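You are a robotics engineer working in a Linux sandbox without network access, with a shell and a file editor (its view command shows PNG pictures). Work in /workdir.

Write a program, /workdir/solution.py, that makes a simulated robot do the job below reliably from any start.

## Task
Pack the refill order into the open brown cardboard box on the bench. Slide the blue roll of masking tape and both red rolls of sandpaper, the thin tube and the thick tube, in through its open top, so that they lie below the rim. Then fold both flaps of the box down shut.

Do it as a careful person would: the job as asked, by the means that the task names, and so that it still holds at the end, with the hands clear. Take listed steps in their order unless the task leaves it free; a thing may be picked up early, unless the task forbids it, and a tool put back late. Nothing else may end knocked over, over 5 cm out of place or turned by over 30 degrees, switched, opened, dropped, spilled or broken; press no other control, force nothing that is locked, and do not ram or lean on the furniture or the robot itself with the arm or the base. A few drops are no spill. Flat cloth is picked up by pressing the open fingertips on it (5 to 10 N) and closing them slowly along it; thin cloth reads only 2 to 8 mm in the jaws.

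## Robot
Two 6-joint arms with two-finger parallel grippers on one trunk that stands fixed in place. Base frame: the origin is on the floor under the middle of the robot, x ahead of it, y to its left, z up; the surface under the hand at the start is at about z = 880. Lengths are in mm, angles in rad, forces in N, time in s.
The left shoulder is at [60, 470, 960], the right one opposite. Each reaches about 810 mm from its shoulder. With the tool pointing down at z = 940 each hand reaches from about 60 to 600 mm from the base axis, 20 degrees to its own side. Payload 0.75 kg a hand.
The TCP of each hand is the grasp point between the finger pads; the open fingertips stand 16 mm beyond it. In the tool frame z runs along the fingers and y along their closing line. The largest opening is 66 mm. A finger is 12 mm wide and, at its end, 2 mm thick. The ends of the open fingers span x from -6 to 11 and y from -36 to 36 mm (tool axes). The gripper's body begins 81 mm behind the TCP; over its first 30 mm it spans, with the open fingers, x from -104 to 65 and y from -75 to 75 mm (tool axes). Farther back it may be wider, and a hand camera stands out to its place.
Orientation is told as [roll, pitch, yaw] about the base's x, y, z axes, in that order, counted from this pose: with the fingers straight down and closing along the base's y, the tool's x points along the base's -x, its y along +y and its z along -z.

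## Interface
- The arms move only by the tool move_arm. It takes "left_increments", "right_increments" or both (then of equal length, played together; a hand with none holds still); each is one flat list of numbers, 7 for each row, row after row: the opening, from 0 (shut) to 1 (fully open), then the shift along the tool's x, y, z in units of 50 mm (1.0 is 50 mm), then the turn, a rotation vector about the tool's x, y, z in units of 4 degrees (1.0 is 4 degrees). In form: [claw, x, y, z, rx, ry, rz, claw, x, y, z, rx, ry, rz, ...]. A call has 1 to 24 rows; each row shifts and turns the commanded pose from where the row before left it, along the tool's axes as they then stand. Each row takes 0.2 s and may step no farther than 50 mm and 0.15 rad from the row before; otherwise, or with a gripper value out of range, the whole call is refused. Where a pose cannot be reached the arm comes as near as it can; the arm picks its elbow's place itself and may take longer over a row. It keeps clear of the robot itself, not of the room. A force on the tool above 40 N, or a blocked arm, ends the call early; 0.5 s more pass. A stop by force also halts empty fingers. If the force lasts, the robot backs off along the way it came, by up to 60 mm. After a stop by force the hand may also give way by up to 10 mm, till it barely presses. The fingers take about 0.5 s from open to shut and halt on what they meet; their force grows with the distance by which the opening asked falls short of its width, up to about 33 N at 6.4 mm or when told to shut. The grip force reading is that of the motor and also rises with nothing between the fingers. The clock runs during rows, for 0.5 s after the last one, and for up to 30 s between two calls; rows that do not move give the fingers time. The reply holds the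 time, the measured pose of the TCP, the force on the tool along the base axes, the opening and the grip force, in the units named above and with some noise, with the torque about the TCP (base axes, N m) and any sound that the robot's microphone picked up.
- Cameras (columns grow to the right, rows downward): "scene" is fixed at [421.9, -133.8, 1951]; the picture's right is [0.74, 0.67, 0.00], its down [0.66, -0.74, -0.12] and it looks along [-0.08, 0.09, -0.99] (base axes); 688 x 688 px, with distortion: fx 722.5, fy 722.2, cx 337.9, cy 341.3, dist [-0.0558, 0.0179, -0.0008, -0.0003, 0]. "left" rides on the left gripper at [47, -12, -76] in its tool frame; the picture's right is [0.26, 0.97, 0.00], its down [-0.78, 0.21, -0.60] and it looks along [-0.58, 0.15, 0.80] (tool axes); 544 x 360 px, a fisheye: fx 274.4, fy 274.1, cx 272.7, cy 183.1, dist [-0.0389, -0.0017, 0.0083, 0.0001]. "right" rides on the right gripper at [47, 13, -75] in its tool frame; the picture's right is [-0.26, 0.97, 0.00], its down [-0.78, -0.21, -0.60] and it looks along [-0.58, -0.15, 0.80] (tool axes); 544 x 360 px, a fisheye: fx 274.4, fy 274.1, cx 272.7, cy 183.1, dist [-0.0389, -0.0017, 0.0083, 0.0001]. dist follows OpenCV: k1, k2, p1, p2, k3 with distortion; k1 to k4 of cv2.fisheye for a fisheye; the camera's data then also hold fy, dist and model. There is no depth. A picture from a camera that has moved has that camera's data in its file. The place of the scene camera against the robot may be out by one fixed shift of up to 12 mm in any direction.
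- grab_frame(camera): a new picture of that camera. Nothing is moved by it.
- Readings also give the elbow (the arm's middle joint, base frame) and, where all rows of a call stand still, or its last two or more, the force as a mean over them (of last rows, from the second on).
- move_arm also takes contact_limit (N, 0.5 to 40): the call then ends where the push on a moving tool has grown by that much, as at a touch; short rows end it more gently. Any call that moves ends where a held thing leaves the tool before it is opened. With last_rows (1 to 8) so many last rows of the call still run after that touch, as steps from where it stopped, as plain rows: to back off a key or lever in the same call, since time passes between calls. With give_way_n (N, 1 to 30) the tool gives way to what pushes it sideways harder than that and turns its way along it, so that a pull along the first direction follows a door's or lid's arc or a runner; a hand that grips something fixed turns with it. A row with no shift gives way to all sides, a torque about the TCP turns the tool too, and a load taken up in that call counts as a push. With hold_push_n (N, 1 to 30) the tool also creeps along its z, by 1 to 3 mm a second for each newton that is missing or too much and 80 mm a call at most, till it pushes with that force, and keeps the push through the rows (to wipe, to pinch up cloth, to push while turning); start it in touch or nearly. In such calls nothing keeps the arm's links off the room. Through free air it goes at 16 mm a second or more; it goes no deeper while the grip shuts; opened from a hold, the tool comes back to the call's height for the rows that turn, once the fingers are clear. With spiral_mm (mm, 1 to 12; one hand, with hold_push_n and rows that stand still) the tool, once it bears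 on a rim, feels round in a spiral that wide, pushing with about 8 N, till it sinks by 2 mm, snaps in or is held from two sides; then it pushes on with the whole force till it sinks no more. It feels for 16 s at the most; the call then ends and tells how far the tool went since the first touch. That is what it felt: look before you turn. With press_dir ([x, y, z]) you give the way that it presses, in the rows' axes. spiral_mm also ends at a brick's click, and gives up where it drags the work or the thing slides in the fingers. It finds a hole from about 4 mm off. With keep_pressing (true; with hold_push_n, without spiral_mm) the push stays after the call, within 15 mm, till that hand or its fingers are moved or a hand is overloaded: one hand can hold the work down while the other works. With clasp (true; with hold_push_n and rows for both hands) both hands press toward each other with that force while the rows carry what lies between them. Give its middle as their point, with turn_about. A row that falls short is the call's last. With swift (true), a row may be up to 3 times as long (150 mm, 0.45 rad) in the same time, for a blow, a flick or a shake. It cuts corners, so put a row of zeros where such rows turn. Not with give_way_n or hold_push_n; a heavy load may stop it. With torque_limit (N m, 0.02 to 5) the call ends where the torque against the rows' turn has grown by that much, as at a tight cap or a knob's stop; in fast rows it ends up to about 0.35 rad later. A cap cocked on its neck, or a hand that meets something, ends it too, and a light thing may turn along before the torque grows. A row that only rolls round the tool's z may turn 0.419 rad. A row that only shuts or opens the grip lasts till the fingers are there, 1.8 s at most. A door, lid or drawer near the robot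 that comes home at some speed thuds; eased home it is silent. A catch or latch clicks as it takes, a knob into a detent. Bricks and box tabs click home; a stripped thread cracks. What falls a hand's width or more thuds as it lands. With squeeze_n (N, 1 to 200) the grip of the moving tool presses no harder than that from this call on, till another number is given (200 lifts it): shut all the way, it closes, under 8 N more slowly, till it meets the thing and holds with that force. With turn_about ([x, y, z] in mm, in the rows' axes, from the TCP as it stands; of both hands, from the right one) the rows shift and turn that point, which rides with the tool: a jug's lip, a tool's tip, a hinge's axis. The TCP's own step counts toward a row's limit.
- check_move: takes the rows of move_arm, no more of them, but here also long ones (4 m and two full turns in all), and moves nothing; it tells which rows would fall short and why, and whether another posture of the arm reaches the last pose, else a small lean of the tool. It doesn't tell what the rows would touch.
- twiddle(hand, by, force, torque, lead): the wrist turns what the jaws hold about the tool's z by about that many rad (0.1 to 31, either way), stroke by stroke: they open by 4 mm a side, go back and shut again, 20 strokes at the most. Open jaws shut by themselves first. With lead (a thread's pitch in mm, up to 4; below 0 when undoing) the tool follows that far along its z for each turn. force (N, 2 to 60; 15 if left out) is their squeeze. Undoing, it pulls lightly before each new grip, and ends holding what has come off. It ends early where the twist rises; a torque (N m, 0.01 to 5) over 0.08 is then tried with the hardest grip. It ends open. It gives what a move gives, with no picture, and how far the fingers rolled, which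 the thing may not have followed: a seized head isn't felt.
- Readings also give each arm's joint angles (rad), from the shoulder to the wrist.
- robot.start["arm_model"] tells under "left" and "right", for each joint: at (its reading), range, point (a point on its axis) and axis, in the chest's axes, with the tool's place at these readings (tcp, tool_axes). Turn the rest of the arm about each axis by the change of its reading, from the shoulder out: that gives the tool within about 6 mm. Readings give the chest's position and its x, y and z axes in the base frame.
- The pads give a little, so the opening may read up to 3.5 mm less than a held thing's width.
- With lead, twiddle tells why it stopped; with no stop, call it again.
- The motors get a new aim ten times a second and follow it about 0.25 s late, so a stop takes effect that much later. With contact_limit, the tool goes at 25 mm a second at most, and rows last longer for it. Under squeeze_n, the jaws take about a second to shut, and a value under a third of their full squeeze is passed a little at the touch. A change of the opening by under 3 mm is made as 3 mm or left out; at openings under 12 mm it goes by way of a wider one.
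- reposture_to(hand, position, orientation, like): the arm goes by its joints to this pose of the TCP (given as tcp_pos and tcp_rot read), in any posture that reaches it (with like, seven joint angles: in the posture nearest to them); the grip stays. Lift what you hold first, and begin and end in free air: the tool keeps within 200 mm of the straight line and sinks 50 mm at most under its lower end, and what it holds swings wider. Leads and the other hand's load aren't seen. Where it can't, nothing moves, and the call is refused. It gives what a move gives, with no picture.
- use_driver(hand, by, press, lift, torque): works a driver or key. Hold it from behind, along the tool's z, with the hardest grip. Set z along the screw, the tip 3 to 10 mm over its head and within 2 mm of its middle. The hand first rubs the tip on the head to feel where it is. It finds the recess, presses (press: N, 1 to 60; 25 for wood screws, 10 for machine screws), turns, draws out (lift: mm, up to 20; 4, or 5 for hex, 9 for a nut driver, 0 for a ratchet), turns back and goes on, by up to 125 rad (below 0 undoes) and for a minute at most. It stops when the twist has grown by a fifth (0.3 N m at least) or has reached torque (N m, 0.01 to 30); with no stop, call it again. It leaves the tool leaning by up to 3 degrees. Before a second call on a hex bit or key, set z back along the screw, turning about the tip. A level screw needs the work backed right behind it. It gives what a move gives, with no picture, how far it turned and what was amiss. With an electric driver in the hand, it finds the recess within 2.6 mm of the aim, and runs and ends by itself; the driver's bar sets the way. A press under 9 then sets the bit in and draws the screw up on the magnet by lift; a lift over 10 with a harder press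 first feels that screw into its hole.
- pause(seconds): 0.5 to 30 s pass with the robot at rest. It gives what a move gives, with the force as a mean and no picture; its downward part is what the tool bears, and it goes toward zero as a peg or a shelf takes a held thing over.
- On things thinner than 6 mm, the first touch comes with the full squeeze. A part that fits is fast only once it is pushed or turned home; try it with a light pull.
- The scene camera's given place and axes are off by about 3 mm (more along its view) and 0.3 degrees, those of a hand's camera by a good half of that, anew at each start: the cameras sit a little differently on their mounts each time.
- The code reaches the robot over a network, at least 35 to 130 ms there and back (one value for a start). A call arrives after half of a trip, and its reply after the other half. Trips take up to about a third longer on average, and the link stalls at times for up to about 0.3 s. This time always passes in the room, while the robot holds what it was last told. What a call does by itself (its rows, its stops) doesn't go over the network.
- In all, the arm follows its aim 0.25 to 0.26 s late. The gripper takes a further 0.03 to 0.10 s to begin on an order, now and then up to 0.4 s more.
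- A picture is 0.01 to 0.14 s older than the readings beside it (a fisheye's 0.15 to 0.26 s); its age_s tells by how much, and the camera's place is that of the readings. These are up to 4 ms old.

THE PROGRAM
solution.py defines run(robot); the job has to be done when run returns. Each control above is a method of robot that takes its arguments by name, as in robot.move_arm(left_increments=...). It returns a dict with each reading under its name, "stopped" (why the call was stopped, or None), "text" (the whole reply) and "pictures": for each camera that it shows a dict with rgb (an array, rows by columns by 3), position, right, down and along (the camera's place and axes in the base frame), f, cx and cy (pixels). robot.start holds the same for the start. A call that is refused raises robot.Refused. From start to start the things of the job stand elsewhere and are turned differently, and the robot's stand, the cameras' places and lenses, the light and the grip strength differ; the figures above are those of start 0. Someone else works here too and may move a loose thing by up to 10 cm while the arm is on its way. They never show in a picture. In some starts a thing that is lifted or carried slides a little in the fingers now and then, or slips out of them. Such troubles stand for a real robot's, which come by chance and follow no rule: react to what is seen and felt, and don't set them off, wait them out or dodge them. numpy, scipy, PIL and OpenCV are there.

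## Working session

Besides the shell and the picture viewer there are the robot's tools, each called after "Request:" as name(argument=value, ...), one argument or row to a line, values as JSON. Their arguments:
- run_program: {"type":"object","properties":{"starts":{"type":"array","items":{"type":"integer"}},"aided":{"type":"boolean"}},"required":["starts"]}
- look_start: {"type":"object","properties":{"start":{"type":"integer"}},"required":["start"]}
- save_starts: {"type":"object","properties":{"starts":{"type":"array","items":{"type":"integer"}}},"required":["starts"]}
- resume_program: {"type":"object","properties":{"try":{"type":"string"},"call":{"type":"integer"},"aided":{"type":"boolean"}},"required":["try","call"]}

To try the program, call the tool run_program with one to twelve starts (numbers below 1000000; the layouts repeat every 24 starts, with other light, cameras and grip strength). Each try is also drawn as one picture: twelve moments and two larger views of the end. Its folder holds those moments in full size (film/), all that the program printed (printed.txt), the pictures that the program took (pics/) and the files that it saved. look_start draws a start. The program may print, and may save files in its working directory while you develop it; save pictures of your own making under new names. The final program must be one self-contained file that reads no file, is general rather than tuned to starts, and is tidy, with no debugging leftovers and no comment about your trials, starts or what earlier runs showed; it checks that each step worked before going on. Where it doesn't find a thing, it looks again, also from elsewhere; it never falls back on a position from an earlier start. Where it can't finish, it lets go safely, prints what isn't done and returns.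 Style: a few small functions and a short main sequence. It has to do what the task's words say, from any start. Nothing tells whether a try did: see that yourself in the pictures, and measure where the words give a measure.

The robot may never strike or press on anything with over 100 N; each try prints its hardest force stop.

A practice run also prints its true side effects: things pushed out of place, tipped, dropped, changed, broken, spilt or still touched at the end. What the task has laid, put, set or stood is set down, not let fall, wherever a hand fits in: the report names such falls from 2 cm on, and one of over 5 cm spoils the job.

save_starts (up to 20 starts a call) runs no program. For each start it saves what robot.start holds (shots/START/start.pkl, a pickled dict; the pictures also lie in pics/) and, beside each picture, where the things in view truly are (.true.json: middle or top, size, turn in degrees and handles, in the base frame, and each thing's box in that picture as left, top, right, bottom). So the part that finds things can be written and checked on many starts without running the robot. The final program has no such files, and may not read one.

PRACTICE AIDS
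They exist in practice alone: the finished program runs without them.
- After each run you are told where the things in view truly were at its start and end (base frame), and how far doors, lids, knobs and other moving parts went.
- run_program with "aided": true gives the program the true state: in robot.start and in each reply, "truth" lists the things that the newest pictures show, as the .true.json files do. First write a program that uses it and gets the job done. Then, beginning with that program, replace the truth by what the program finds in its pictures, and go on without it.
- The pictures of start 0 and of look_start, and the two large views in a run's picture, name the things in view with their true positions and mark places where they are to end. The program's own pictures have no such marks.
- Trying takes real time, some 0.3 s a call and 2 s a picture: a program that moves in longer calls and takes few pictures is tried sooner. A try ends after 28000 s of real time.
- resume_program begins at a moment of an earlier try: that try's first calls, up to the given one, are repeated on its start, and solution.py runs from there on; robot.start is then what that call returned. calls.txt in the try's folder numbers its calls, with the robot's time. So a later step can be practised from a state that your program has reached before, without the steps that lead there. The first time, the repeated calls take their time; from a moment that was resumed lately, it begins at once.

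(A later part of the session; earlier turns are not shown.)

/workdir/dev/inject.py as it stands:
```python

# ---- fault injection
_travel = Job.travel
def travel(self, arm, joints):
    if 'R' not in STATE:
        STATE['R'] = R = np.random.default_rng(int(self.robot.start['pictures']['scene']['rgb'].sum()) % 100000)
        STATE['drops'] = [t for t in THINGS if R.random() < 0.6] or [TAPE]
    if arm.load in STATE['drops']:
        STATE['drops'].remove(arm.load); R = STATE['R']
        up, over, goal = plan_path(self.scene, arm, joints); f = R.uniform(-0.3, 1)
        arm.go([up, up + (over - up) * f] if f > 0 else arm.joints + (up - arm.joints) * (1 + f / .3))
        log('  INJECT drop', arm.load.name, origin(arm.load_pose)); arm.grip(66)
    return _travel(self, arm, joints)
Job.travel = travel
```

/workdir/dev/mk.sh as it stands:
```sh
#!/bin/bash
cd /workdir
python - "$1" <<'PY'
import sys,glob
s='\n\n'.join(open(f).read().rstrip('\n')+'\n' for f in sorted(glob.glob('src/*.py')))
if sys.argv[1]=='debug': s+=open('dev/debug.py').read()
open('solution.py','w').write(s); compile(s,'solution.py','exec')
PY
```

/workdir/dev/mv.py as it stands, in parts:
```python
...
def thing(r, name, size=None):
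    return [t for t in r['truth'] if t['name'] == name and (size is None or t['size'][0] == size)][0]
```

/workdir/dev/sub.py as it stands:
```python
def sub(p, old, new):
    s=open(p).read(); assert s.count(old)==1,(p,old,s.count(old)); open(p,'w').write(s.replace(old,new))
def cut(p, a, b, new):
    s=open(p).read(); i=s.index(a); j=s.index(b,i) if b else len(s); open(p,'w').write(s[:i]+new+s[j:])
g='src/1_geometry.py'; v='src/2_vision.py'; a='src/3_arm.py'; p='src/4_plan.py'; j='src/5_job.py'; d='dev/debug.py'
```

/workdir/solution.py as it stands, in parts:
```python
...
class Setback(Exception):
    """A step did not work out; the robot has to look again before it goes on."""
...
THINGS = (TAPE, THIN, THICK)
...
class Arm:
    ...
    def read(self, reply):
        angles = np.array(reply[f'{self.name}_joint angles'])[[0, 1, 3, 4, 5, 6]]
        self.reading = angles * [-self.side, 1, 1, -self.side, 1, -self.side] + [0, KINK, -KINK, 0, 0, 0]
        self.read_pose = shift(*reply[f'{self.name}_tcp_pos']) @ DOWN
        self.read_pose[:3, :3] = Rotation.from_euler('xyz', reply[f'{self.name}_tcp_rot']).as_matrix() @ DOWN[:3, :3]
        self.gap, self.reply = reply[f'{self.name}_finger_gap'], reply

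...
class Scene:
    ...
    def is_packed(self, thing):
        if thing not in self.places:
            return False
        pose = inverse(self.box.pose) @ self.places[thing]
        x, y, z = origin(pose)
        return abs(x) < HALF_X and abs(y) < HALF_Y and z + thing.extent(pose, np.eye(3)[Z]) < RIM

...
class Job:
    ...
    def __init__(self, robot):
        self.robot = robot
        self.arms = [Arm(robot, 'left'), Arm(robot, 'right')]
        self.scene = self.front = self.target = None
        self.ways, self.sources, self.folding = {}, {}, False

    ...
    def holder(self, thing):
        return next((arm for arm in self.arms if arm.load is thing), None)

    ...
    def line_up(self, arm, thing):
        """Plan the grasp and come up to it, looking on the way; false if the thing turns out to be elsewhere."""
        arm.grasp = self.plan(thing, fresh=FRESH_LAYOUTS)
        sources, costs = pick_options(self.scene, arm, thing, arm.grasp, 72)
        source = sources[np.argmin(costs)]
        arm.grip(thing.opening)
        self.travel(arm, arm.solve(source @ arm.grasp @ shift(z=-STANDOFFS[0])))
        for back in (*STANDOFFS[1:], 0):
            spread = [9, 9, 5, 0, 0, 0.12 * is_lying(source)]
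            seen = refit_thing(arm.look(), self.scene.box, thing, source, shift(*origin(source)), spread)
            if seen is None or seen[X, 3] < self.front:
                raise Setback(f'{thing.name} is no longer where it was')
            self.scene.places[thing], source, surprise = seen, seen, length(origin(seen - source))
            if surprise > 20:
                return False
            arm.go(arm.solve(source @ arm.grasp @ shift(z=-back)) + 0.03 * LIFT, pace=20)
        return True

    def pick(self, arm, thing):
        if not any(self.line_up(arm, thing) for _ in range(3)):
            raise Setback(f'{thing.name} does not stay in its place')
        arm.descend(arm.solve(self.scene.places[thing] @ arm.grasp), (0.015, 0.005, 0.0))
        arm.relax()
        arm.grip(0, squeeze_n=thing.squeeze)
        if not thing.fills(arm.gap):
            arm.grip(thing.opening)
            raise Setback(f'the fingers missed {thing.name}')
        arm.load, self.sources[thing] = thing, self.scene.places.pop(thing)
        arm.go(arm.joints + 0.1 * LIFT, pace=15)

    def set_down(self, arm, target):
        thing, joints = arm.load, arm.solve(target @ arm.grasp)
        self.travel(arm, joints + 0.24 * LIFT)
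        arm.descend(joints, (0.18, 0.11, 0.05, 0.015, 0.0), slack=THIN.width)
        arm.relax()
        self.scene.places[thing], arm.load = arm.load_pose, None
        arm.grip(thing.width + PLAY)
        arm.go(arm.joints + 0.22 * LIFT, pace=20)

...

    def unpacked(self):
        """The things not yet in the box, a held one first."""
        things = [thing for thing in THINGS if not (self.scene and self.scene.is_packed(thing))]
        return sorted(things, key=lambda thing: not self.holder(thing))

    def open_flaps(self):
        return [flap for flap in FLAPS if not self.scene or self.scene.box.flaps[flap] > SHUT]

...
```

```bash
cd /workdir && for r in 018_start52 018_start53 018_start50 018_start57; do echo $r; grep -E "INJECT|text|PRINT|TRUE (thin|thick|mask|packing box \()|plan |grip . 0 " runs/$r/log.txt | cut -c1-170 | grep -v "heard: thud$" | sed 's/; the commanded pose.*//' ; done | head -150
```

```text
018_start52
   5.7   TRUE thin ([440.0, -197.0, 893.0], 0.0, 90)
   5.7   TRUE thick ([592.0, -257.0, 937.0], 139.0, 0)
   5.7   TRUE masking tape ([553.0, 300.0, 892.0], 129.0, 0)
  16.2   TRUE packing box ([470.0, 70.0, 930.0], -90.0, 0)
  58.6   plan roll  l 2.02 at [-31.7  61.8] [-33.5  25.8   0.1] -35.0 walls [41. 16. 10.] things 96 strain 0.00 pickcost 0.29 12.5s
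 107.6   grip l 0 17.4 32.8
 117.7   INJECT drop the roll of masking tape [ 472.1  178.  1189.3]
 120.2 PRINT Setback: the roll of masking tape slipped out of the fingers.
 123.8   TRUE masking tape ([508.0, 122.0, 896.0], 44.0, 180)
 131.1   TRUE packing box ([472.0, 70.0, 930.0], -90.0, 0)
 176.0   plan thin  r 1.42 at [ 39.9 -57.8] [ 55.8 -16.2  28.2] 17.0 walls [22. 12. 14.] things 6 strain 0.00 pickcost 0.17 9.2s
 225.4   grip r 0 24.6 11.9
 228.8   INJECT drop the thin sandpaper tube [ 439.  -189.8  984. ]
 230.8 PRINT Setback: the thin sandpaper tube slipped out of the fingers.
 237.9   TRUE thin ([442.0, -196.0, 893.0], 0.0, 90)
 290.2   plan thin  r 1.41 at [ 40.2 -57.6] [ 55.8 -16.3  27.9] 16.0 walls [23. 12. 13.] things 6 strain 0.00 pickcost 0.16 7.8s
 338.5   grip r 0 24.6 12.6
 341.6   text move_arm stopped in row 7 (right hand): the held thing left the tool
 342.5 PRINT Setback: the thin sandpaper tube slipped out of the fingers.
 350.4   TRUE thin ([448.0, -187.0, 893.0], 1.0, 90)
 400.2   plan thin  r 1.40 at [ 40.5 -57.6] [ 55.8 -16.3  27.8] 16.0 walls [23. 12. 13.] things 6 strain 0.00 pickcost 0.16 8.7s
 448.3   grip r 0 24.4 12.3
 460.3   TRUE thin ([498.0, -2.0, 1110.0], -43.0, 107)
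 460.3   plan thin  r 1.24 at [ 41.5 -57.3] [ 56.3 -18.2  25.7] 29.0 walls [23. 12. 12.] things 6 strain 0.00 pickcost 0.00 1.1s
 499.0   TRUE thin ([508.0, 11.0, 897.0], -34.0, 90)
 499.0   TRUE masking tape ([507.0, 122.0, 896.0], 44.0, 180)
 506.1   TRUE packing box ([471.0, 71.0, 930.0], -90.0, 0)
 549.2   plan thick r 0.74 at [-34.4  15. ] [127.3 -21.7  39.6] -14.0 walls [24. 14. 13.] things 5 strain 0.00 pickcost 0.22 3.4s
 594.0   grip r 0 37.6 12.1
 612.0   TRUE thick ([425.0, 71.0, 1120.0], -141.0, 90)
 612.0   plan thick r 0.60 at [-34.1   2.1] [118.2  -5.   30. ] -5.0 walls [21.  7. 20.] things 6 strain 0.00 pickcost 0.00 0.6s
 612.0   TRUE thick ([424.0, 71.0, 1120.0], -141.0, 90)
 648.6   TRUE thick ([434.0, 74.0, 904.0], 28.0, 90)
 701.8   foldplan l 0.16 [53.7 41.9] [-3.7 -3.2 47.1  4.4]
 701.8   foldplan r 0.25 [-76.7  40.1] [28.1 77.6 34.9 18.2]
 724.4   grip l 0 0.0 26.2
 758.5   TRUE packing box ([471.0, 70.0, 930.0], -90.0, 0)
 801.1   foldplan l 0.30 [-86.6  52.5] [-78.9  12.5  52.7   3.3]
 801.1   foldplan r 0.47 [90.3 64.1] [68.3 -0.4 72.8 52.2]
 806.4   grip l 0 0.0 25.5
 897.7 PRINT Done: all three things are in the box and both flaps are shut.
018_start53
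  13.5   TRUE thin ([490.0, -247.0, 893.0], 0.0, 90)
  13.5   TRUE thick ([718.0, -234.0, 937.0], -111.0, 0)
  13.5   TRUE masking tape ([448.0, 239.0, 892.0], 108.0, 0)
  25.6   TRUE packing box ([520.0, 20.0, 930.0], -90.0, 0)
  69.3   plan roll  l 2.16 at [-33.1  51.8] [ 10.5 -10.8 -13.7] 14.0 walls [21. 11.  8.] things 95 strain 0.00 pickcost 0.15 10.7s
 121.8   grip l 0 16.2 33.0
 124.0   text move_arm stopped in row 6 (left hand): the held thing left the tool
 124.8 PRINT Setback: the roll of masking tape slipped out of the fingers.
 136.5   TRUE masking tape ([460.0, 237.0, 892.0], 125.0, 0)
 184.6   plan roll  l 2.15 at [-33.1  52.2] [ 11.2  -9.4 -12.7] 13.0 walls [21. 11.  8.] things 97 strain 0.00 pickcost 0.15 14.1s
 236.1   grip l 0 15.4 32.9
 242.5   INJECT drop the roll of masking tape [ 487.6  221.3 1157.5]
 244.5 PRINT Setback: the roll of masking tape slipped out of the fingers.
 251.8   TRUE masking tape ([483.0, 229.0, 892.0], -172.0, 0)
 301.1   plan roll  l 2.15 at [-33.1  52.2] [ 11.2  -9.4 -12.7] 13.0 walls [21. 11.  8.] things 97 strain 0.00 pickcost 0.15 13.9s
 352.4   grip l 0 15.1 32.7
 381.4   TRUE masking tape ([478.0, 74.0, 1080.0], 115.0, 18)
 381.4   plan roll  l 2.00 at [-32.6  53.2] [  6.3  -3.9 -19.3] 6.0 walls [21. 11.  8.] things 95 strain 0.00 pickcost 0.00 1.4s
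 381.4   TRUE masking tape ([478.0, 73.0, 1079.0], 115.0, 17)
 417.6   TRUE masking tape ([487.0, 73.0, 896.0], 111.0, 0)
 466.8   plan thin  r 1.36 at [-21.5 -56.8] [56.8  3.8 21. ] 33.0 walls [34.  9. 14.] things 6 strain 0.00 pickcost 0.17 7.7s
 512.0   grip r 0 24.4 12.2
 515.5   INJECT drop the thin sandpaper tube [ 487.5 -250.8 1013.2]
 516.5 PRINT Setback: the thin sandpaper tube slipped out of the fingers.
 523.2   TRUE thin ([495.0, -246.0, 893.0], 2.0, 90)
 572.3   plan thin  r 1.37 at [-20.  -56.7] [57.3  3.5 21.2] 33.0 walls [34. 10. 14.] things 6 strain 0.00 pickcost 0.17 9.7s
 622.3   grip r 0 24.4 12.0
 632.1   TRUE thin ([488.0, -48.0, 1092.0], -31.0, 107)
 632.1   plan thin  r 1.22 at [-11.2 -54.6] [60.  -1.  24.5] 16.0 walls [35. 12. 15.] things 7 strain 0.00 pickcost 0.00 1.1s
 666.8   TRUE thin ([501.0, -39.0, 897.0], -29.0, 90)
 715.0   plan thick r 0.56 at [ 48.7 -38.1] [-97.   21.4 -13.4] 26.0 walls [18. 13. 21.] things 10 strain 0.00 pickcost 0.22 3.8s
 758.4   grip r 0 37.8 13.0
 762.0   INJECT drop the thick sandpaper tube [ 708.  -244.9 1018.2]
 763.0 PRINT Setback: the thick sandpaper tube slipped out of the fingers.
 771.1   TRUE thick ([762.0, -151.0, 915.0], 99.0, 74)
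 821.2   plan thick r 1.86 at [54.2 51.6] [ 74.  -10.5  51.6] -42.0 walls [18.  3.  8.] things -2 strain 0.00 pickcost 0.44 3.8s
 861.1   grip r 0 36.7 11.5
 867.1   text move_arm heard: thud | stopped in row 12 (right hand): the held thing left the tool
 867.8 PRINT Setback: the thick sandpaper tube slipped out of the fingers.
 876.6   TRUE thick ([651.0, -195.0, 900.0], 115.0, 90)
 925.2   plan thick r 0.81 at [52.7 -3.1] [ 85.1 -24.9  27.9] -14.0 walls [12. 12. 19.] things 2 strain 0.00 pickcost 0.19 4.3s
 969.6   grip r 0 37.5 11.6
 981.6   TRUE thick ([563.0, 3.0, 1135.0], 178.0, 103)
 981.6   plan thick r 0.81 at [54.6 -5.7] [ 82.9 -22.   35.8] -2.0 walls [14. 12. 15.] things 1 strain 0.00 pickcost 0.00 0.4s
1020.1   TRUE thick ([577.0, 11.0, 904.0], 173.0, 90)
1020.1   TRUE masking tape ([486.0, 73.0, 896.0], 111.0, 0)
1072.8   foldplan l 0.17 [79.7 36.9] [-8.7 -7.5 44.9  7.4]
1072.8   foldplan r 0.23 [-78.8  34.6] [  8.1 -79.   46.4  17.1]
1095.5   grip l 0 0.0 24.4
1128.2   TRUE masking tape ([487.0, 73.0, 896.0], 111.0, 0)
1178.0   foldplan l 0.51 [-91.9  67.3] [-65.6   0.9  70.8  20.9]
1178.0   foldplan r 0.50 [93.  63.5] [67.3 -0.1 85.  52.3]
1185.0   grip r 0 0.0 25.6
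1226.6   TRUE thin ([498.0, -38.0, 897.0], -30.0, 90)
1226.6   TRUE thick ([575.0, 11.0, 904.0], 172.0, 90)
1226.6   TRUE masking tape ([485.0, 75.0, 896.0], 111.0, 0)
1234.0   TRUE packing box ([517.0, 21.0, 930.0], -91.0, 0)
1274.4 PRINT Done: all three things are in the box and both flaps are shut.
018_start50
  15.3   TRUE thin ([440.0, -197.0, 893.0], 0.0, 90)
  15.3   TRUE thick ([488.0, -264.0, 937.0], 96.0, 0)
  15.3   TRUE masking tape ([445.0, 286.0, 892.0], 68.0, 0)
  25.7   TRUE packing box ([470.0, 70.0, 930.0], -90.0, 0)
  68.3   plan roll  l 2.29 at [29.4 60.6] [-130.2  -11.8   10.3] 30.0 walls [42. 21.  9.] things 86 strain 0.00 pickcost 0.18 11.3s
 118.0   grip l 0 16.1 28.4
 123.6   INJECT drop the roll of masking tape [ 466.3  253.  1129.1]
 124.8 PRINT Setback: the roll of masking tape slipped out of the fingers.
 130.1   TRUE masking tape ([378.0, 372.0, 892.0], -70.0, 0)
 182.0   plan roll  l 2.18 at [31.  61.5] [214.1   1.5   1.4] 3.0 walls [39. 17.  8.] things 95 strain 0.00 pickcost 0.15 13.6s
 232.9   grip l 0 16.4 26.4
 243.0   TRUE masking tape ([488.0, 137.0, 1076.0], 16.0, 18)
 243.0   plan roll  l 2.01 at [31.3 62.1] [213.5  -0.2   2. ] 0.0 walls [42. 19.  8.] things 93 strain 0.00 pickcost 0.00 1.6s
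 243.0   TRUE masking tape ([488.0, 137.0, 1075.0], 16.0, 18)
 270.6   TRUE masking tape ([504.0, 134.0, 896.0], 13.0, 0)
 321.9   plan thin  r 1.46 at [ 31.4 -53. ] [ 58.1 -13.8  26.7] 14.0 walls [27. 12. 17.] things 9 strain 0.00 pickcost 0.39 7.6s
 364.6   TRUE thin ([381.0, -143.0, 893.0], 9.0, 90)
 364.6   plan thin  r 1.20 at [ 35.2 -52.2] [ 59.  -14.5  28.7] 18.0 walls [27. 14. 18.] things 9 strain 0.00 pickcost 0.17 8.4s
 401.9   grip r 0 24.5 12.5
 412.6   TRUE thin ([497.0, 2.0, 1089.0], -58.0, 104)
 412.6   plan thin  r 0.98 at [ 40.1 -49.9] [ 59.3 -16.4  38.8] -5.0 walls [26. 14. 16.] things 9 strain 0.00 pickcost 0.00 0.9s
 412.6   TRUE thin ([496.0, 2.0, 1089.0], -58.0, 104)
 418.8   text move_arm stopped in row 8 (right hand): the force on the tool passed its limit at 40 N (the readings are from after the
 422.2   text move_arm stopped in row 9 (right hand): the force on the tool passed its limit at 40 N (the readings are from after the
 425.7   text move_arm stopped in row 10 (right hand): the force on the tool passed its limit at 40 N (the readings are from after th
 429.2   text move_arm stopped in row 9 (right hand): the force on the tool passed its limit at 40 N (the readings are from after the
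 445.5   text move_arm stopped in row 7 (right hand): the force on the tool passed its limit at 40 N (the readings are from after the
 450.2   text move_arm stopped in row 1 (right hand): the force on the tool passed its limit at 40 N (the readings are from after the
 465.9   TRUE thin ([506.0, 14.0, 897.0], -31.0, 90)
 515.6   plan thick r 0.65 at [-33.5   3.4] [118.1 -10.9  40.7] -14.0 walls [23.  9. 21.] things 9 strain 0.00 pickcost 0.22 4.0s
 562.2   grip r 0 36.8 13.0
 566.6   INJECT drop the thick sandpaper tube [ 477.2 -277.2 1096. ]
 568.5 PRINT Setback: the thick sandpaper tube slipped out of the fingers.
 577.1   TRUE thick ([489.0, -261.0, 937.0], 94.0, 0)
 629.6   plan thick r 0.65 at [-33.5   3.4] [118.3 -11.2  40.7] -14.0 walls [22.  9. 20.] things 10 strain 0.00 pickcost 0.22 3.6s
 673.3   grip r 0 36.4 13.7
 688.3   TRUE thick ([426.0, 61.0, 1116.0], 27.0, 93)
 688.3   plan thick r 0.55 at [-34.3   3.8] [117.   -6.7  32.9] -8.0 walls [21.  7. 21.] things 11 strain 0.00 pickcost 0.00 0.4s
 706.4   text move_arm stopped in row 9 (right hand): the force on the tool passed its limit at 40 N (the readings are from after the
 711.0   text move_arm stopped in row 2 (right hand): the force on the tool passed its limit at 40 N (the readings are from after the
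 729.6   TRUE thin ([504.0, 12.0, 897.0], -30.0, 90)
 729.6   TRUE thick ([428.0, 69.0, 904.0], 27.0, 90)
 729.6   TRUE masking tape ([499.0, 133.0, 896.0], 14.0, 0)
 736.8   TRUE packing box ([465.0, 68.0, 930.0], -90.0, 0)
 778.7   foldplan l 0.16 [61.2 42. ] [-1.1 -0.3 46.9  4.6]
 778.7   foldplan r 0.25 [-78.5  38.8] [27.9 73.  35.9 17. ]
 800.9   grip l 0 0.0 19.9
 874.9   foldplan l 0.28 [-88.1  45.1] [-88.   -1.6  55.9   0. ]
```

```bash
cd /workdir && python - <<'EOF'
exec(open('dev/sub.py').read())
sub(j,"        self.ways, self.sources, self.folding = {}, {}, False","        self.ways, self.sources, self.folding = {}, {}, False")
sub(j,"""        source = sources[np.argmin(costs)]
""","""        if self.scene.is_packed(thing) and costs.min() > 1.5:
            raise Setback(f'{thing.name} fell into the box, where the fingers cannot get at it')
        source = sources[np.argmin(costs)]
""")
sub(j,"""    def pick(self, arm, thing):
""","""    def pick(self, arm, thing):
        self.sources.pop(thing, None)
""")
sub(j,"""        self.scene.places[thing], arm.load = arm.load_pose, None
""","""        self.scene.places[thing], arm.load = arm.load_pose, None
        del self.sources[thing]
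""")
cut(j,"    def unpacked(self):","    def open_flaps",'''    def unpacked(self):
        """The things not yet laid in the box, a held one first; one that fell in is to be laid down anew."""
        things = [thing for thing in THINGS if thing in self.sources or not (self.scene and self.scene.is_packed(thing))]
        return sorted(things, key=lambda thing: not self.holder(thing))

''')
sub('dev/inject.py',"f = R.uniform(-0.3, 1)","f = R.uniform(0.8, 1)")
EOF
dev/mk.sh debug && cat dev/inject.py >> solution.py
```

```text
(no output)
```

Request:
run_program(
  starts=[48,54,55,56,59,61],
  aided=true,
)

```text
start 48: the program ran to its end; ended at 762 s after 245 calls; force stops 0; side effects: none; picture: runs/019_start48/film.png
truly, at the start (base frame, mm): sanding sleeve middle [440.0, -247.0, 893.0], turned 0.0 degrees; packing box inside top [470.0, 20.0, 884.0], turned -90.0 degrees; sanding sleeve middle [546.0, -224.0, 937.0], turned -3.0 degrees; masking tape middle [424.0, 251.0, 892.0], turned -93.0 degrees; packing box front flap middle [348.0, 20.0, 1028.0], turned to 115.0 degrees (shut 0.0, open 200.0); packing box back flap middle [569.0, 20.0, 1032.0], turned to 88.0 degrees (shut 0.0, open 200.0); shop scale tare button middle [481.0, -630.0, 944.0], slid to -0.0 (shut 0.0, open 2.0); packing box middle [470.0, 20.0, 930.0], turned -90.0 degrees; shop scale middle [625.0, -570.0, 1090.0], turned -90.0 degrees
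truly, at the end (base frame, mm): sanding sleeve middle [510.0, 72.0, 897.0], turned 33.0 degrees; sanding sleeve middle [445.0, 73.0, 904.0], turned -144.0 degrees; masking tape middle [486.0, -48.0, 896.0], turned 148.0 degrees; packing box front flap middle [417.0, 17.0, 982.0], turned to -0.0 degrees (shut 0.0, open 200.0); packing box back flap middle [519.0, 17.0, 982.0], turned to -0.0 degrees (shut 0.0, open 200.0); grimy cabinet lock middle [359.0, 540.0, 890.0], turned -88.0 degrees; grimy cabinet lock middle [429.0, 540.0, 890.0], turned -90.0 degrees; ultrasonic bath start button middle [477.0, 510.0, 916.0], slid to -0.0 (shut 0.0, open 4.0); shop scale tare button middle [481.0, -630.0, 944.0], slid to -0.0 (shut 0.0, open 2.0); shop scale middle [625.0, -570.0, 1090.0], turned -90.0 degrees
truly, parts that move: packing box front flap turns from 0 (shut) to 200 (open) degrees: 115 at the start, -0 to 115.1 on the way, -0 at the end; packing box back flap turns from 0 (shut) to 200 (open) degrees: 88 at the start, -0 to 88 on the way, -0 at the end; shop scale tare button slides from 0 (shut) to 2 (open) mm: -0 at the start, -0 to -0 on the way, -0 at the end; ultrasonic bath start button slides from 0 (shut) to 4 (open) mm: -0 at the start, -0 to -0 on the way, -0 at the end; polisher mop turns from 0 (shut) to 360 (open) degrees: -0 at the start, -0 to -0 on the way, -0 at the end; foam drawer slides from 0 (shut) to 357 (open) mm: 0 at the start, 0 to 0 on the way, 0 at the end
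Setback: the roll of masking tape slipped out of the fingers.
Setback: the roll of masking tape fell into the box, where the fingers cannot get at it.
Done: all three things are in the box and both flaps are shut.

start 54: the program ran to its end; ended at 980 s after 325 calls; force stops 0; side effects: masking tape was dropped, not set down; picture: runs/019_start54/film.png
truly, at the start (base frame, mm): sanding sleeve middle [440.0, -247.0, 893.0], turned 0.0 degrees; packing box inside top [470.0, 20.0, 884.0], turned -90.0 degrees; sanding sleeve middle [626.0, -278.0, 937.0], turned -143.0 degrees; masking tape middle [422.0, 331.0, 892.0], turned -164.0 degrees; packing box front flap middle [348.0, 20.0, 1028.0], turned to 115.0 degrees (shut 0.0, open 200.0); packing box back flap middle [569.0, 20.0, 1032.0], turned to 88.0 degrees (shut 0.0, open 200.0); shop scale tare button middle [481.0, -630.0, 944.0], slid to -0.0 (shut 0.0, open 2.0); packing box middle [470.0, 20.0, 930.0], turned -90.0 degrees; shop scale middle [625.0, -570.0, 1090.0], turned -90.0 degrees
truly, at the end (base frame, mm): sanding sleeve middle [445.0, -23.0, 904.0], turned -137.0 degrees; masking tape middle [492.0, 62.0, 896.0], turned -172.0 degrees; packing box front flap middle [421.0, 19.0, 982.0], turned to -0.0 degrees (shut 0.0, open 200.0); packing box back flap middle [523.0, 18.0, 982.0], turned to -0.0 degrees (shut 0.0, open 200.0); grimy cabinet lock middle [359.0, 540.0, 890.0], turned -88.0 degrees; grimy cabinet lock middle [429.0, 540.0, 890.0], turned -90.0 degrees; ultrasonic bath start button middle [477.0, 510.0, 916.0], slid to -0.0 (shut 0.0, open 4.0); shop scale tare button middle [481.0, -630.0, 944.0], slid to -0.0 (shut 0.0, open 2.0);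 shop scale middle [625.0, -570.0, 1090.0], turned -90.0 degrees
truly, parts that move: packing box front flap turns from 0 (shut) to 200 (open) degrees: 115 at the start, -0 to 115.1 on the way, -0 at the end; packing box back flap turns from 0 (shut) to 200 (open) degrees: 88 at the start, -0 to 88 on the way, -0 at the end; shop scale tare button slides from 0 (shut) to 2 (open) mm: -0 at the start, -0 to -0 on the way, -0 at the end; ultrasonic bath start button slides from 0 (shut) to 4 (open) mm: -0 at the start, -0 to -0 on the way, -0 at the end; polisher mop turns from 0 (shut) to 360 (open) degrees: -0 at the start, -0 to -0 on the way, -0 at the end; foam drawer slides from 0 (shut) to 357 (open) mm: 0 at the start, 0 to 0 on the way, 0 at the end
Setback: the roll of masking tape slipped out of the fingers.
Setback: the thin sandpaper tube slipped out of the fingers.
Setback: the thin sandpaper tube fell into the box, where the fingers cannot get at it.
Setback: the thick sandpaper tube slipped out of the fingers.
Done: all three things are in the box and both flaps are shut.

start 55: the program ran to its end; ended at 789 s after 267 calls; force stops 0; side effects: masking tape was dropped, not set down; picture: runs/019_start55/film.png
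truly, at the start (base frame, mm): sanding sleeve middle [440.0, -197.0, 893.0], turned 0.0 degrees; packing box inside top [470.0, 70.0, 884.0], turned -90.0 degrees; sanding sleeve middle [507.0, -109.0, 937.0], turned -56.0 degrees; masking tape middle [429.0, 375.0, 892.0], turned -138.0 degrees; packing box front flap middle [348.0, 70.0, 1028.0], turned to 115.0 degrees (shut 0.0, open 200.0); packing box back flap middle [569.0, 70.0, 1032.0], turned to 88.0 degrees (shut 0.0, open 200.0); shop scale tare button middle [481.0, -580.0, 944.0], slid to -0.0 (shut 0.0, open 2.0); packing box middle [470.0, 70.0, 930.0], turned -90.0 degrees; shop scale middle [625.0, -520.0, 1090.0], turned -90.0 degrees
truly, at the end (base frame, mm): sanding sleeve middle [515.0, 18.0, 897.0], turned -32.0 degrees; sanding sleeve middle [437.0, 83.0, 904.0], turned -140.0 degrees; masking tape middle [500.0, 127.0, 896.0], turned -64.0 degrees; packing box front flap middle [422.0, 69.0, 982.0], turned to -0.0 degrees (shut 0.0, open 200.0); packing box back flap middle [524.0, 68.0, 982.0], turned to -0.0 degrees (shut 0.0, open 200.0); grimy cabinet lock middle [359.0, 590.0, 890.0], turned -88.0 degrees; shop scale tare button middle [481.0, -580.0, 944.0], slid to -0.0 (shut 0.0, open 2.0); ultrasonic bath start button middle [477.0, 560.0, 916.0], slid to -0.0 (shut 0.0, open 4.0); grimy cabinet lock middle [429.0, 590.0, 890.0], turned -90.0 degrees; shop scale middle [625.0, -520.0, 1090.0], turned -90.0 degrees
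truly, parts that move: packing box front flap turns from 0 (shut) to 200 (open) degrees: 115 at the start, -0 to 115.1 on the way, -0 at the end; packing box back flap turns from 0 (shut) to 200 (open) degrees: 88 at the start, -0 to 88 on the way, -0 at the end; shop scale tare button slides from 0 (shut) to 2 (open) mm: -0 at the start, -0 to -0 on the way, -0 at the end; ultrasonic bath start button slides from 0 (shut) to 4 (open) mm: -0 at the start, -0 to -0 on the way, -0 at the end; polisher mop turns from 0 (shut) to 360 (open) degrees: -0 at the start, -0 to -0 on the way, -0 at the end; foam drawer slides from 0 (shut) to 357 (open) mm: 0 at the start, 0 to 0 on the way, 0 at the end; paper drawer slides from 0 (shut) to 357 (open) mm: 0 at the start, 0 to 0 on the way, 0 at the end
Setback: the roll of masking tape slipped out of the fingers.
Done: all three things are in the box and both flaps are shut.

start 56: the program ran to its end; ended at 1434 s after 506 calls; force stops 16, the hardest at 41 N; side effects: packing box was pushed out of place; picture: runs/019_start56/film.png
truly, at the start (base frame, mm): sanding sleeve middle [440.0, -197.0, 893.0], turned 0.0 degrees; packing box inside top [470.0, 70.0, 884.0], turned -90.0 degrees; sanding sleeve middle [513.0, -241.0, 937.0], turned 40.0 degrees; masking tape middle [412.0, 329.0, 892.0], turned 0.0 degrees; packing box front flap middle [348.0, 70.0, 1028.0], turned to 115.0 degrees (shut 0.0, open 200.0); packing box back flap middle [569.0, 70.0, 1032.0], turned to 88.0 degrees (shut 0.0, open 200.0); shop scale tare button middle [481.0, -580.0, 944.0], slid to -0.0 (shut 0.0, open 2.0); packing box middle [470.0, 70.0, 930.0], turned -90.0 degrees; shop scale middle [625.0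, -520.0, 1090.0], turned -90.0 degrees
truly, at the end (base frame, mm): sanding sleeve middle [519.0, 85.0, 897.0], turned 24.0 degrees; packing box inside top [555.0, 76.0, 884.0], turned -82.0 degrees; sanding sleeve middle [585.0, -291.0, 900.0], turned -98.0 degrees; masking tape middle [583.0, 145.0, 896.0], turned -12.0 degrees; packing box front flap middle [409.0, 56.0, 965.0], turned to 200.0 degrees (shut 0.0, open 200.0); packing box back flap middle [611.0, 84.0, 1004.0], turned to 26.0 degrees (shut 0.0, open 200.0); grimy cabinet lock middle [359.0, 590.0, 890.0], turned -88.0 degrees; ultrasonic bath start button middle [477.0, 560.0, 916.0], slid to -0.0 (shut 0.0, open 4.0); grimy cabinet lock middle [429.0, 590.0, 890.0], turned -90.0 degrees; shop scale tare button middle [481.0, -581.0, 944.0], slid to -0.0 (shut 0.0, open 2.0); tarnished brass finger plate middle [355.0, 790.0, 886.0], turned -94.0 degrees; shop scale middle [625.0, -521.0, 1090.0], turned -90.0 degrees
truly, parts that move: packing box front flap turns from 0 (shut) to 200 (open) degrees: 115 at the start, 115 to 200 on the way, 200 at the end; packing box back flap turns from 0 (shut) to 200 (open) degrees: 88 at the start, 26 to 92.2 on the way, 26 at the end; shop scale tare button slides from 0 (shut) to 2 (open) mm: -0 at the start, -0 to -0 on the way, -0 at the end; ultrasonic bath start button slides from 0 (shut) to 4 (open) mm: -0 at the start, -0 to -0 on the way, -0 at the end; polisher mop turns from 0 (shut) to 360 (open) degrees: -0 at the start, -0 to -0 on the way, -0 at the end; foam drawer slides from 0 (shut) to 357 (open) mm: 0 at the start, 0 to 0 on the way, 0 at the end; finishing room light switch turns from 0 (shut) to 50 (open) degrees: 50 at the start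, 50 to 50 on the way, 50 at the end
Setback: the roll of masking tape slipped out of the fingers.
Setback: the roll of masking tape slipped out of the fingers.
Setback: the thin sandpaper tube slipped out of the fingers.
Setback: the thick sandpaper tube slipped out of the fingers.
Setback: the right arm is held back.
Setback: the right arm is held back.
Setback: the right arm is held back.
Setback: the right arm is held back.
Setback: something is in the way of the right hand.
Not done: the thick sandpaper tube is not in the box; the front flap is not shut; the back flap is not shut.

start 59: the program ran to its end; ended at 1247 s after 402 calls; force stops 0; side effects: sanding sleeve was dropped, not set down; picture: runs/019_start59/film.png
truly, at the start (base frame, mm): sanding sleeve middle [490.0, -247.0, 893.0], turned 0.0 degrees; packing box inside top [520.0, 20.0, 884.0], turned -90.0 degrees; sanding sleeve middle [706.0, -281.0, 937.0], turned 94.0 degrees; masking tape middle [479.0, 271.0, 892.0], turned -148.0 degrees; packing box front flap middle [398.0, 20.0, 1028.0], turned to 115.0 degrees (shut 0.0, open 200.0); packing box back flap middle [619.0, 20.0, 1032.0], turned to 88.0 degrees (shut 0.0, open 200.0); grimy cabinet lock middle [409.0, 540.0, 890.0], turned -88.0 degrees; grimy cabinet lock middle [479.0, 540.0, 890.0], turned -90.0 degrees; ultrasonic bath start button middle [527.0, 510.0, 916.0], slid to -0.0 (shut 0.0, open 4.0); shop scale tare button middle [531.0, -630.0, 944.0], slid to -0.0 (shut 0.0, open 2.0); tarnished brass finger plate middle [405.0, 740.0, 886.0], turned -94.0 degrees; polisher mop middle [645.0, 731.0, 1050.0], turned to -0.0 degrees (shut 0.0, open 360.0); shop scale middle [675.0, -570.0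, 1090.0], turned -90.0 degrees
truly, at the end (base frame, mm): sanding sleeve middle [525.0, -16.0, 897.0], turned 128.0 degrees; packing box inside top [520.0, 20.0, 884.0], turned -90.0 degrees; sanding sleeve middle [570.0, 30.0, 929.0], turned 151.0 degrees; masking tape middle [539.0, 84.0, 896.0], turned -177.0 degrees; packing box front flap middle [397.0, 20.0, 1028.0], turned to 115.7 degrees (shut 0.0, open 200.0); packing box back flap middle [619.0, 20.0, 1032.0], turned to 88.0 degrees (shut 0.0, open 200.0); grimy cabinet lock middle [409.0, 540.0, 890.0], turned -88.0 degrees; grimy cabinet lock middle [479.0, 540.0, 890.0], turned -90.0 degrees; ultrasonic bath start button middle [527.0, 510.0, 916.0], slid to -0.0 (shut 0.0, open 4.0); shop scale tare button middle [531.0, -630.0, 944.0], slid to -0.0 (shut 0.0, open 2.0); tarnished brass finger plate middle [405.0, 740.0, 886.0], turned -94.0 degrees; polisher mop middle [645.0, 731.0, 1050.0], turned to -0.0 degrees (shut 0.0, open 360.0)
truly, parts that move: packing box front flap turns from 0 (shut) to 200 (open) degrees: 115 at the start, 115 to 115.7 on the way, 115.7 at the end; packing box back flap turns from 0 (shut) to 200 (open) degrees: 88 at the start, 88 to 88 on the way, 88 at the end; ultrasonic bath start button slides from 0 (shut) to 4 (open) mm: -0 at the start, -0 to -0 on the way, -0 at the end; shop scale tare button slides from 0 (shut) to 2 (open) mm: -0 at the start, -0 to -0 on the way, -0 at the end; polisher mop turns from 0 (shut) to 360 (open) degrees: -0 at the start, -0 to -0 on the way, -0 at the end; foam drawer slides from 0 (shut) to 357 (open) mm: 0 at the start, 0 to 0 on the way, 0 at the end; paper drawer slides from 0 (shut) to 357 (open) mm: 0 at the start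, 0 to 0 on the way, 0 at the end
Setback: the thin sandpaper tube slipped out of the fingers.
Setback: the thin sandpaper tube fell into the box, where the fingers cannot get at it.
Setback: the thick sandpaper tube slipped out of the fingers.
Setback: the thick sandpaper tube is not in sight.
Setback: the thick sandpaper tube is not in sight.
Setback: the thick sandpaper tube is not in sight.
Setback: the thick sandpaper tube is not in sight.
Setback: the thick sandpaper tube is not in sight.
Not done: the thick sandpaper tube is not in the box; the front flap is not shut; the back flap is not shut.

start 61: the program ran to its end; ended at 790 s after 273 calls; force stops 0; side effects: sanding sleeve was dropped, not set down; picture: runs/019_start61/film.png
truly, at the start (base frame, mm): sanding sleeve middle [440.0, -297.0, 893.0], turned 0.0 degrees; packing box inside top [470.0, -30.0, 884.0], turned -90.0 degrees; sanding sleeve middle [620.0, -259.0, 937.0], turned 178.0 degrees; masking tape middle [464.0, 224.0, 892.0], turned -58.0 degrees; packing box front flap middle [348.0, -30.0, 1028.0], turned to 115.0 degrees (shut 0.0, open 200.0); packing box back flap middle [569.0, -30.0, 1032.0], turned to 88.0 degrees (shut 0.0, open 200.0); grimy cabinet lock middle [359.0, 490.0, 890.0], turned -88.0 degrees; grimy cabinet lock middle [429.0, 490.0, 890.0], turned -90.0 degrees; ultrasonic bath start button middle [477.0, 460.0, 916.0], slid to -0.0 (shut 0.0, open 4.0); packing box middle [470.0, -30.0, 930.0], turned -90.0 degrees; tarnished brass finger plate middle [355.0, 690.0, 886.0], turned -94.0 degrees; polisher mop middle [595.0, 681.0, 1050.0], turned to -0.0 degrees (shut 0.0, open 360.0)
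truly, at the end (base frame, mm): sanding sleeve middle [505.0, -76.0, 897.0], turned 138.0 degrees; masking tape middle [492.0, 26.0, 896.0], turned -87.0 degrees; packing box front flap middle [419.0, -30.0, 982.0], turned to -0.0 degrees (shut 0.0, open 200.0); packing box back flap middle [521.0, -30.0, 982.0], turned to -0.0 degrees (shut 0.0, open 200.0); shop scale tare button middle [481.0, -680.0, 944.0], slid to -0.0 (shut 0.0, open 2.0); shop scale middle [625.0, -620.0, 1090.0], turned -90.0 degrees
truly, parts that move: packing box front flap turns from 0 (shut) to 200 (open) degrees: 115 at the start, -0 to 115 on the way, -0 at the end; packing box back flap turns from 0 (shut) to 200 (open) degrees: 88 at the start, -0 to 88 on the way, -0 at the end; ultrasonic bath start button slides from 0 (shut) to 4 (open) mm: -0 at the start, -0 to -0 on the way, -0 at the end; polisher mop turns from 0 (shut) to 360 (open) degrees: -0 at the start, -0 to -0 on the way, -0 at the end; shop scale tare button slides from 0 (shut) to 2 (open) mm: -0 at the start, -0 to -0 on the way, -0 at the end; foam drawer slides from 0 (shut) to 357 (open) mm: 0 at the start, 0 to 0 on the way, 0 at the end; paper drawer slides from 0 (shut) to 357 (open) mm: 0 at the start, 0 to 0 on the way, 0 at the end
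Setback: the thin sandpaper tube slipped out of the fingers.
Done: all three things are in the box and both flaps are shut.
```

```bash
cd /workdir && for r in 019_start55 019_start61; do echo $r; grep -E "INJECT|PRINT|TRUE (thin|mask)|== (pack|set)|grip . " runs/$r/log.txt | cut -c1-120 | head -22; done; echo; awk '/INJECT drop the thick/{f=1} f' runs/019_start56/log.txt | grep -E "INJECT|text|PRINT|TRUE|plan |grip|found|refit|==|flaps" | cut -c1-190 | sed 's/(the readings.*//' | head -90
```

```text
019_start55
   5.9   TRUE thin ([440.0, -197.0, 893.0], 0.0, 90)
   5.9   TRUE masking tape ([429.0, 375.0, 892.0], -138.0, 0)
  59.9 == pack the roll of masking tape
  90.3   grip l 50.0 49.9 0.1
 104.2   grip l 0 16.4 23.9
 110.5   INJECT drop the roll of masking tape [ 476.2  183.1 1160.1]
 112.7 PRINT Setback: the roll of masking tape slipped out of the fingers.
 116.9   TRUE masking tape ([506.0, 64.0, 896.0], -120.0, 180)
 165.2 == pack the roll of masking tape
 196.3   grip l 50.0 49.9 0.1
 216.2   grip l 0 16.4 24.1
 226.6   TRUE masking tape ([488.0, 135.0, 1072.0], -62.0, 161)
 226.6 == set_down left 
 243.2   grip l 30.0 30.4 0.0
 299.8 == pack the thin sandpaper tube
 326.3   grip r 56.0 56.2 0.0
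 344.7   grip r 0 24.2 13.3
 356.7 == set_down right 
 375.9   grip r 38.0 38.2 0.1
 394.8   TRUE thin ([514.0, 19.0, 897.0], -32.0, 90)
 394.8   TRUE masking tape ([499.0, 128.0, 896.0], -64.0, 180)
 444.1 == pack the thick sandpaper tube
019_start61
   5.6   TRUE thin ([440.0, -297.0, 893.0], 0.0, 90)
   5.6   TRUE masking tape ([464.0, 224.0, 892.0], -58.0, 0)
  58.4 == pack the roll of masking tape
  89.3   grip l 50.0 50.0 0.0
 106.4   grip l 0 15.4 26.8
 116.3   TRUE masking tape ([492.0, 33.0, 1097.0], -87.0, 18)
 116.3   TRUE masking tape ([492.0, 32.0, 1097.0], -87.0, 18)
 116.3 == set_down left 
 134.7   grip l 30.0 30.2 0.0
 150.9   TRUE masking tape ([492.0, 26.0, 896.0], -87.0, 0)
 200.9 == pack the thin sandpaper tube
 228.5   grip r 56.0 55.9 0.0
 247.1   grip r 0 24.3 12.9
 253.5   INJECT drop the thin sandpaper tube [ 495.2 -102.3 1137.3]
 254.5 PRINT Setback: the thin sandpaper tube slipped out of the fingers.
 259.7   TRUE thin ([485.0, -64.0, 897.0], 125.0, 90)
 310.0 == pack the thin sandpaper tube
 339.4   grip r 56.0 55.9 0.1
 360.2   grip r 0 24.6 13.0
 368.2   TRUE thin ([502.0, -85.0, 1087.0], 131.0, 104)
 368.2   TRUE thin ([503.0, -85.0, 1087.0], 131.0, 104)
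 368.2 == set_down right 

 733.9   INJECT drop the thick sandpaper tube [ 510.7  -69.3 1204. ]
 734.9   text move_arm heard: thud, thud
 734.9 PRINT Setback: the thick sandpaper tube slipped out of the fingers.
 734.9 == survey
 742.6   TRUE thick ([586.0, -334.0, 900.0], 107.0, 90)
 742.6   TRUE packing box back flap 88.3
 794.4   flaps [115.   87.5] -> [115.   87.5] 5 1.4s
 794.4   found roll  296.0 0.45 [503.8 121.6 892.5] axis [  0.   0. 100.] [0.75, 0.76, 0.67, 0.71, 0.67] 16.9s
 794.4   found thin  296.0 0.45 [426.8  66.5 893. ] axis [-25.  97.   0.] [0.73, 0.71, 0.63, 0.7, 0.56] 16.9s
 794.4   found thick 296.0 0.45 [ 585.8 -341.2  900. ] axis [95. 31.  0.] [0.74, 0.81, 0.81, 0.24, 0.29] 16.9s
 794.4 == pack the thick sandpaper tube
 794.4 == line_up right the thick sandpaper tube
 794.4   plan thick r 2.23 at [ 35.2 -54.5] [126.9 -25.8  10.3] 42.0 walls [35. 11. 12.] things 4 strain 0.00 pickcost 1.52 3.6s
 817.2   grip r 66.0 65.5 0.0
 826.2   refit pic 52 thick [ 586.8 -343.1  892.2] axis [96. 30.  0.] by [ 0.9 -1.9 -7.8] [-0.   0.  -0.8] matched 0.45 of 0.57 OK
 829.4   refit pic 53 thick [ 585.7 -342.3  894.5] axis [96. 30.  0.] by [-1.   0.9  2.3] [-0. -0. -0.] matched 0.40 of 0.53 OK
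 838.3   text move_arm stopped in row 3 (right hand): the force on the tool passed its limit at 40 N 
 842.9   text move_arm stopped in row 13 (right hand): the force on the tool passed its limit at 40 N 
 847.0   text move_arm stopped in row 13 (right hand): the force on the tool passed its limit at 40 N 
 847.8 PRINT Setback: the right arm is held back.
 847.8 == survey
 908.7   flaps [115.   87.5] -> [115.   87.5] 5 1.1s
 908.7   found roll  296.0 0.45 [503.9 121.6 892.5] axis [  0.   0. 100.] [0.74, 0.77, 0.71, 0.66, 0.65] 15.9s
 908.7   found thin  296.0 0.45 [427.6  68.1 893. ] axis [-25.  97.   0.] [0.73, 0.62, 0.63, 0.7, 0.53] 15.9s
 908.7   found thick 296.0 0.45 [ 584.3 -344.8  900. ] axis [96. 29.  0.] [0.73, 0.8, 0.81, 0.18, 0.29] 15.9s
 908.7 == pack the thick sandpaper tube
 908.7 == line_up right the thick sandpaper tube
 908.7   plan thick r 2.59 at [ 34.7 -54.4] [126.9 -25.5  10.3] 42.0 walls [35. 12. 12.] things 3 strain 0.00 pickcost 1.87 3.7s
 930.3   grip r 66.0 65.5 0.1
 938.9   refit pic 59 thick [ 587.7 -342.   892.8] axis [95. 30.  0.] by [ 3.4  2.8 -7.2] [0.  0.  0.3] matched 0.45 of 0.57 OK
 942.1   refit pic 60 thick [ 588.  -340.9  893.5] axis [96. 30.  0.] by [0.3 1.2 0.7] [-0.   0.  -0.1] matched 0.41 of 0.55 OK
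 948.6   text move_arm stopped in row 2 (right hand): the force on the tool passed its limit at 40 N 
 953.6   text move_arm stopped in row 3 (right hand): the force on the tool passed its limit at 40 N 
 958.1   text move_arm stopped in row 13 (right hand): the force on the tool passed its limit at 40 N 
 962.5   text move_arm stopped in row 13 (right hand): the force on the tool passed its limit at 40 N 
 963.3 PRINT Setback: the right arm is held back.
 963.3 == survey
1023.6   flaps [115.   87.5] -> [115.   87.5] 5 1.4s
1023.6   found roll  292.0 0.45 [503.8 121.6 892.5] axis [  0.   0. 100.] [0.74, 0.76, 0.69, 0.66, 0.69] 17.1s
1023.6   found thin  292.0 0.45 [426.8  70.  893. ] axis [-25.  97.   0.] [0.73, 0.71, 0.73, 0.72, 0.6] 17.1s
1023.6   found thick 292.0 0.45 [ 585.9 -341.2  900. ] axis [95. 31.  0.] [0.74, 0.81, 0.82, 0.17, 0.31] 17.1s
1023.6 == pack the thick sandpaper tube
1023.6 == line_up right the thick sandpaper tube
1023.6   plan thick r 2.23 at [ 35.1 -54.8] [126.7 -25.6  10.3] 42.0 walls [35. 11. 12.] things 3 strain 0.00 pickcost 1.52 3.6s
1046.6   grip r 66.0 65.5 0.0
1055.2   refit pic 66 thick [ 588.4 -342.7  892.5] axis [95. 30.  0.] by [ 2.4 -1.5 -7.5] [ 0.   0.  -0.6] matched 0.51 of 0.63 OK
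1058.2   refit pic 67 thick [ 586.1 -341.3  895. ] axis [96. 29.  0.] by [-2.2  1.4  2.5] [ 0.   0.  -0.4] matched 0.37 of 0.49 OK
1067.4   text move_arm stopped in row 3 (right hand): the force on the tool passed its limit at 41 N 
1071.7   text move_arm stopped in row 15 (right hand): the force on the tool passed its limit at 40 N 
1076.4   text move_arm stopped in row 15 (right hand): the force on the tool passed its limit at 41 N 
1077.2 PRINT Setback: the right arm is held back.
1077.2 == survey
1138.6   flaps [115.   87.5] -> [115.   87.5] 5 1.4s
1138.6   found roll  296.0 0.45 [503.9 122.  892.5] axis [  0.   0. 100.] [0.75, 0.79, 0.76, 0.65, 0.66] 17.1s
1138.6   found thin  296.0 0.45 [426.6  67.5 893. ] axis [-26.  97.   0.] [0.73, 0.68, 0.63, 0.73, 0.52] 17.1s
1138.6   found thick 296.0 0.45 [ 585.8 -341.2  900. ] axis [95. 31.  0.] [0.74, 0.82, 0.82, 0.18, 0.28] 17.1s
1138.6 == pack the thick sandpaper tube
1138.6 == line_up right the thick sandpaper tube
1138.6   plan thick r 2.21 at [ 34.7 -54.3] [126.9 -25.5  10.3] 42.0 walls [35. 12. 12.] things 3 strain 0.00 pickcost 1.52 3.3s
1161.3   grip r 66.0 65.5 0.0
1170.3   refit pic 73 thick [ 589.3 -342.2  892.5] axis [95. 30.  0.] by [ 3.5 -1.  -7.5] [ 0.  -0.  -0.7] matched 0.47 of 0.60 OK
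1173.5   refit pic 74 thick [ 587.  -340.9  895.1] axis [96. 29.  0.] by [-2.3  1.3  2.6] [ 0.  -0.  -0.2] matched 0.37 of 0.49 OK
1179.5   text move_arm stopped in row 3 (right hand): the force on the tool passed its limit at 40 N 
1185.0   text move_arm stopped in row 3 (right hand): the force on the tool passed its limit at 40 N 
1192.2   text move_arm stopped in row 1 (right hand): the force on the tool passed its limit at 40 N 
1197.5   grip r 0 37.7 11.5
1199.4   text move_arm stopped in row 7 (right hand): the force on the tool passed its limit at 40 N 
1203.0   text move_arm stopped in row 11 (right hand): the force on the tool passed its limit at 40 N 
1206.5   text move_arm stopped in row 12 (right hand): the force on the tool passed its limit at 40 N 
1207.3 PRINT Setback: the right arm is held back.
1207.3 == survey
1215.5   TRUE thick ([233.0, -484.0, 1134.0], 68.0, 74)
1224.2   TRUE thick ([231.0, -484.0, 1133.0], 68.0, 74)
1248.4   TRUE thick ([382.0, -69.0, 1091.0], 98.0, 80)
1248.4   TRUE packing box front flap 115.6
1248.4   refit pic 78 thick [ 380.4  -73.2 1090.4] axis [98. 16. 13.] by [ 7.3 -1.4  4.1] [ -1.7 -13.3   4.2] matched 0.31 of 0.54 OK
1259.6   TRUE thick ([335.0, -72.0, 1118.0], 155.0, 78)
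1259.6   TRUE packing box front flap 115.7
1259.6   refit pic 79 thick [ 334.3  -77.8 1115.4] axis [-11.  95.  31.] by [ 5.3  2.4 -5.3] [  0.8 -10.   -4. ] matched 0.34 of 0.58 OK
1269.9   flaps [115.   87.5] -> [115.   87.5] 5 1.5s
1269.9   found roll  296.0 0.45 [503.8 121.8 892.5] axis [  0.   0. 100.] [0.75, 0.71, 0.68, 0.29, 0.12] 6.7s
1269.9   found thin  296.0 0.45 [426.3  68.6 893. ] axis [-26.  97.   0.] [0.73, 0.71, 0.72, 0.0, 0.0] 6.7s
1279.2 == pack the thick sandpaper tube
1279.2   plan thick r 1.63 at [37.1 -4.3] [-85.9  34.4   7.7] -38.0 walls [24. 12. 35.] things -8 strain 0.00 pickcost 0.00 3.7s
1292.0   TRUE thick ([498.0, 56.0, 1106.0], 6.0, 106)
1292.0   refit pic 80 thick [ 495.4   49.5 1104.6] axis [ 15. -94. -30.] by [-3.2 -1.1  4.2] [-0.   7.   1.2] matched 0.35 of 0.55 OK
1292.0   plan thick r 2.37 at [29.1 -0.6] [-72.8  34.4  23.5] -22.0 walls [24. 11. 32.] things -13 strain 0.00 pickcost 0.00 0.4s
1292.0   TRUE thick ([498.0, 57.0, 1106.0], 6.0, 106)
1292.0 == set_down right 
1307.5 PRINT Setback: something is in the way of the right hand.
```

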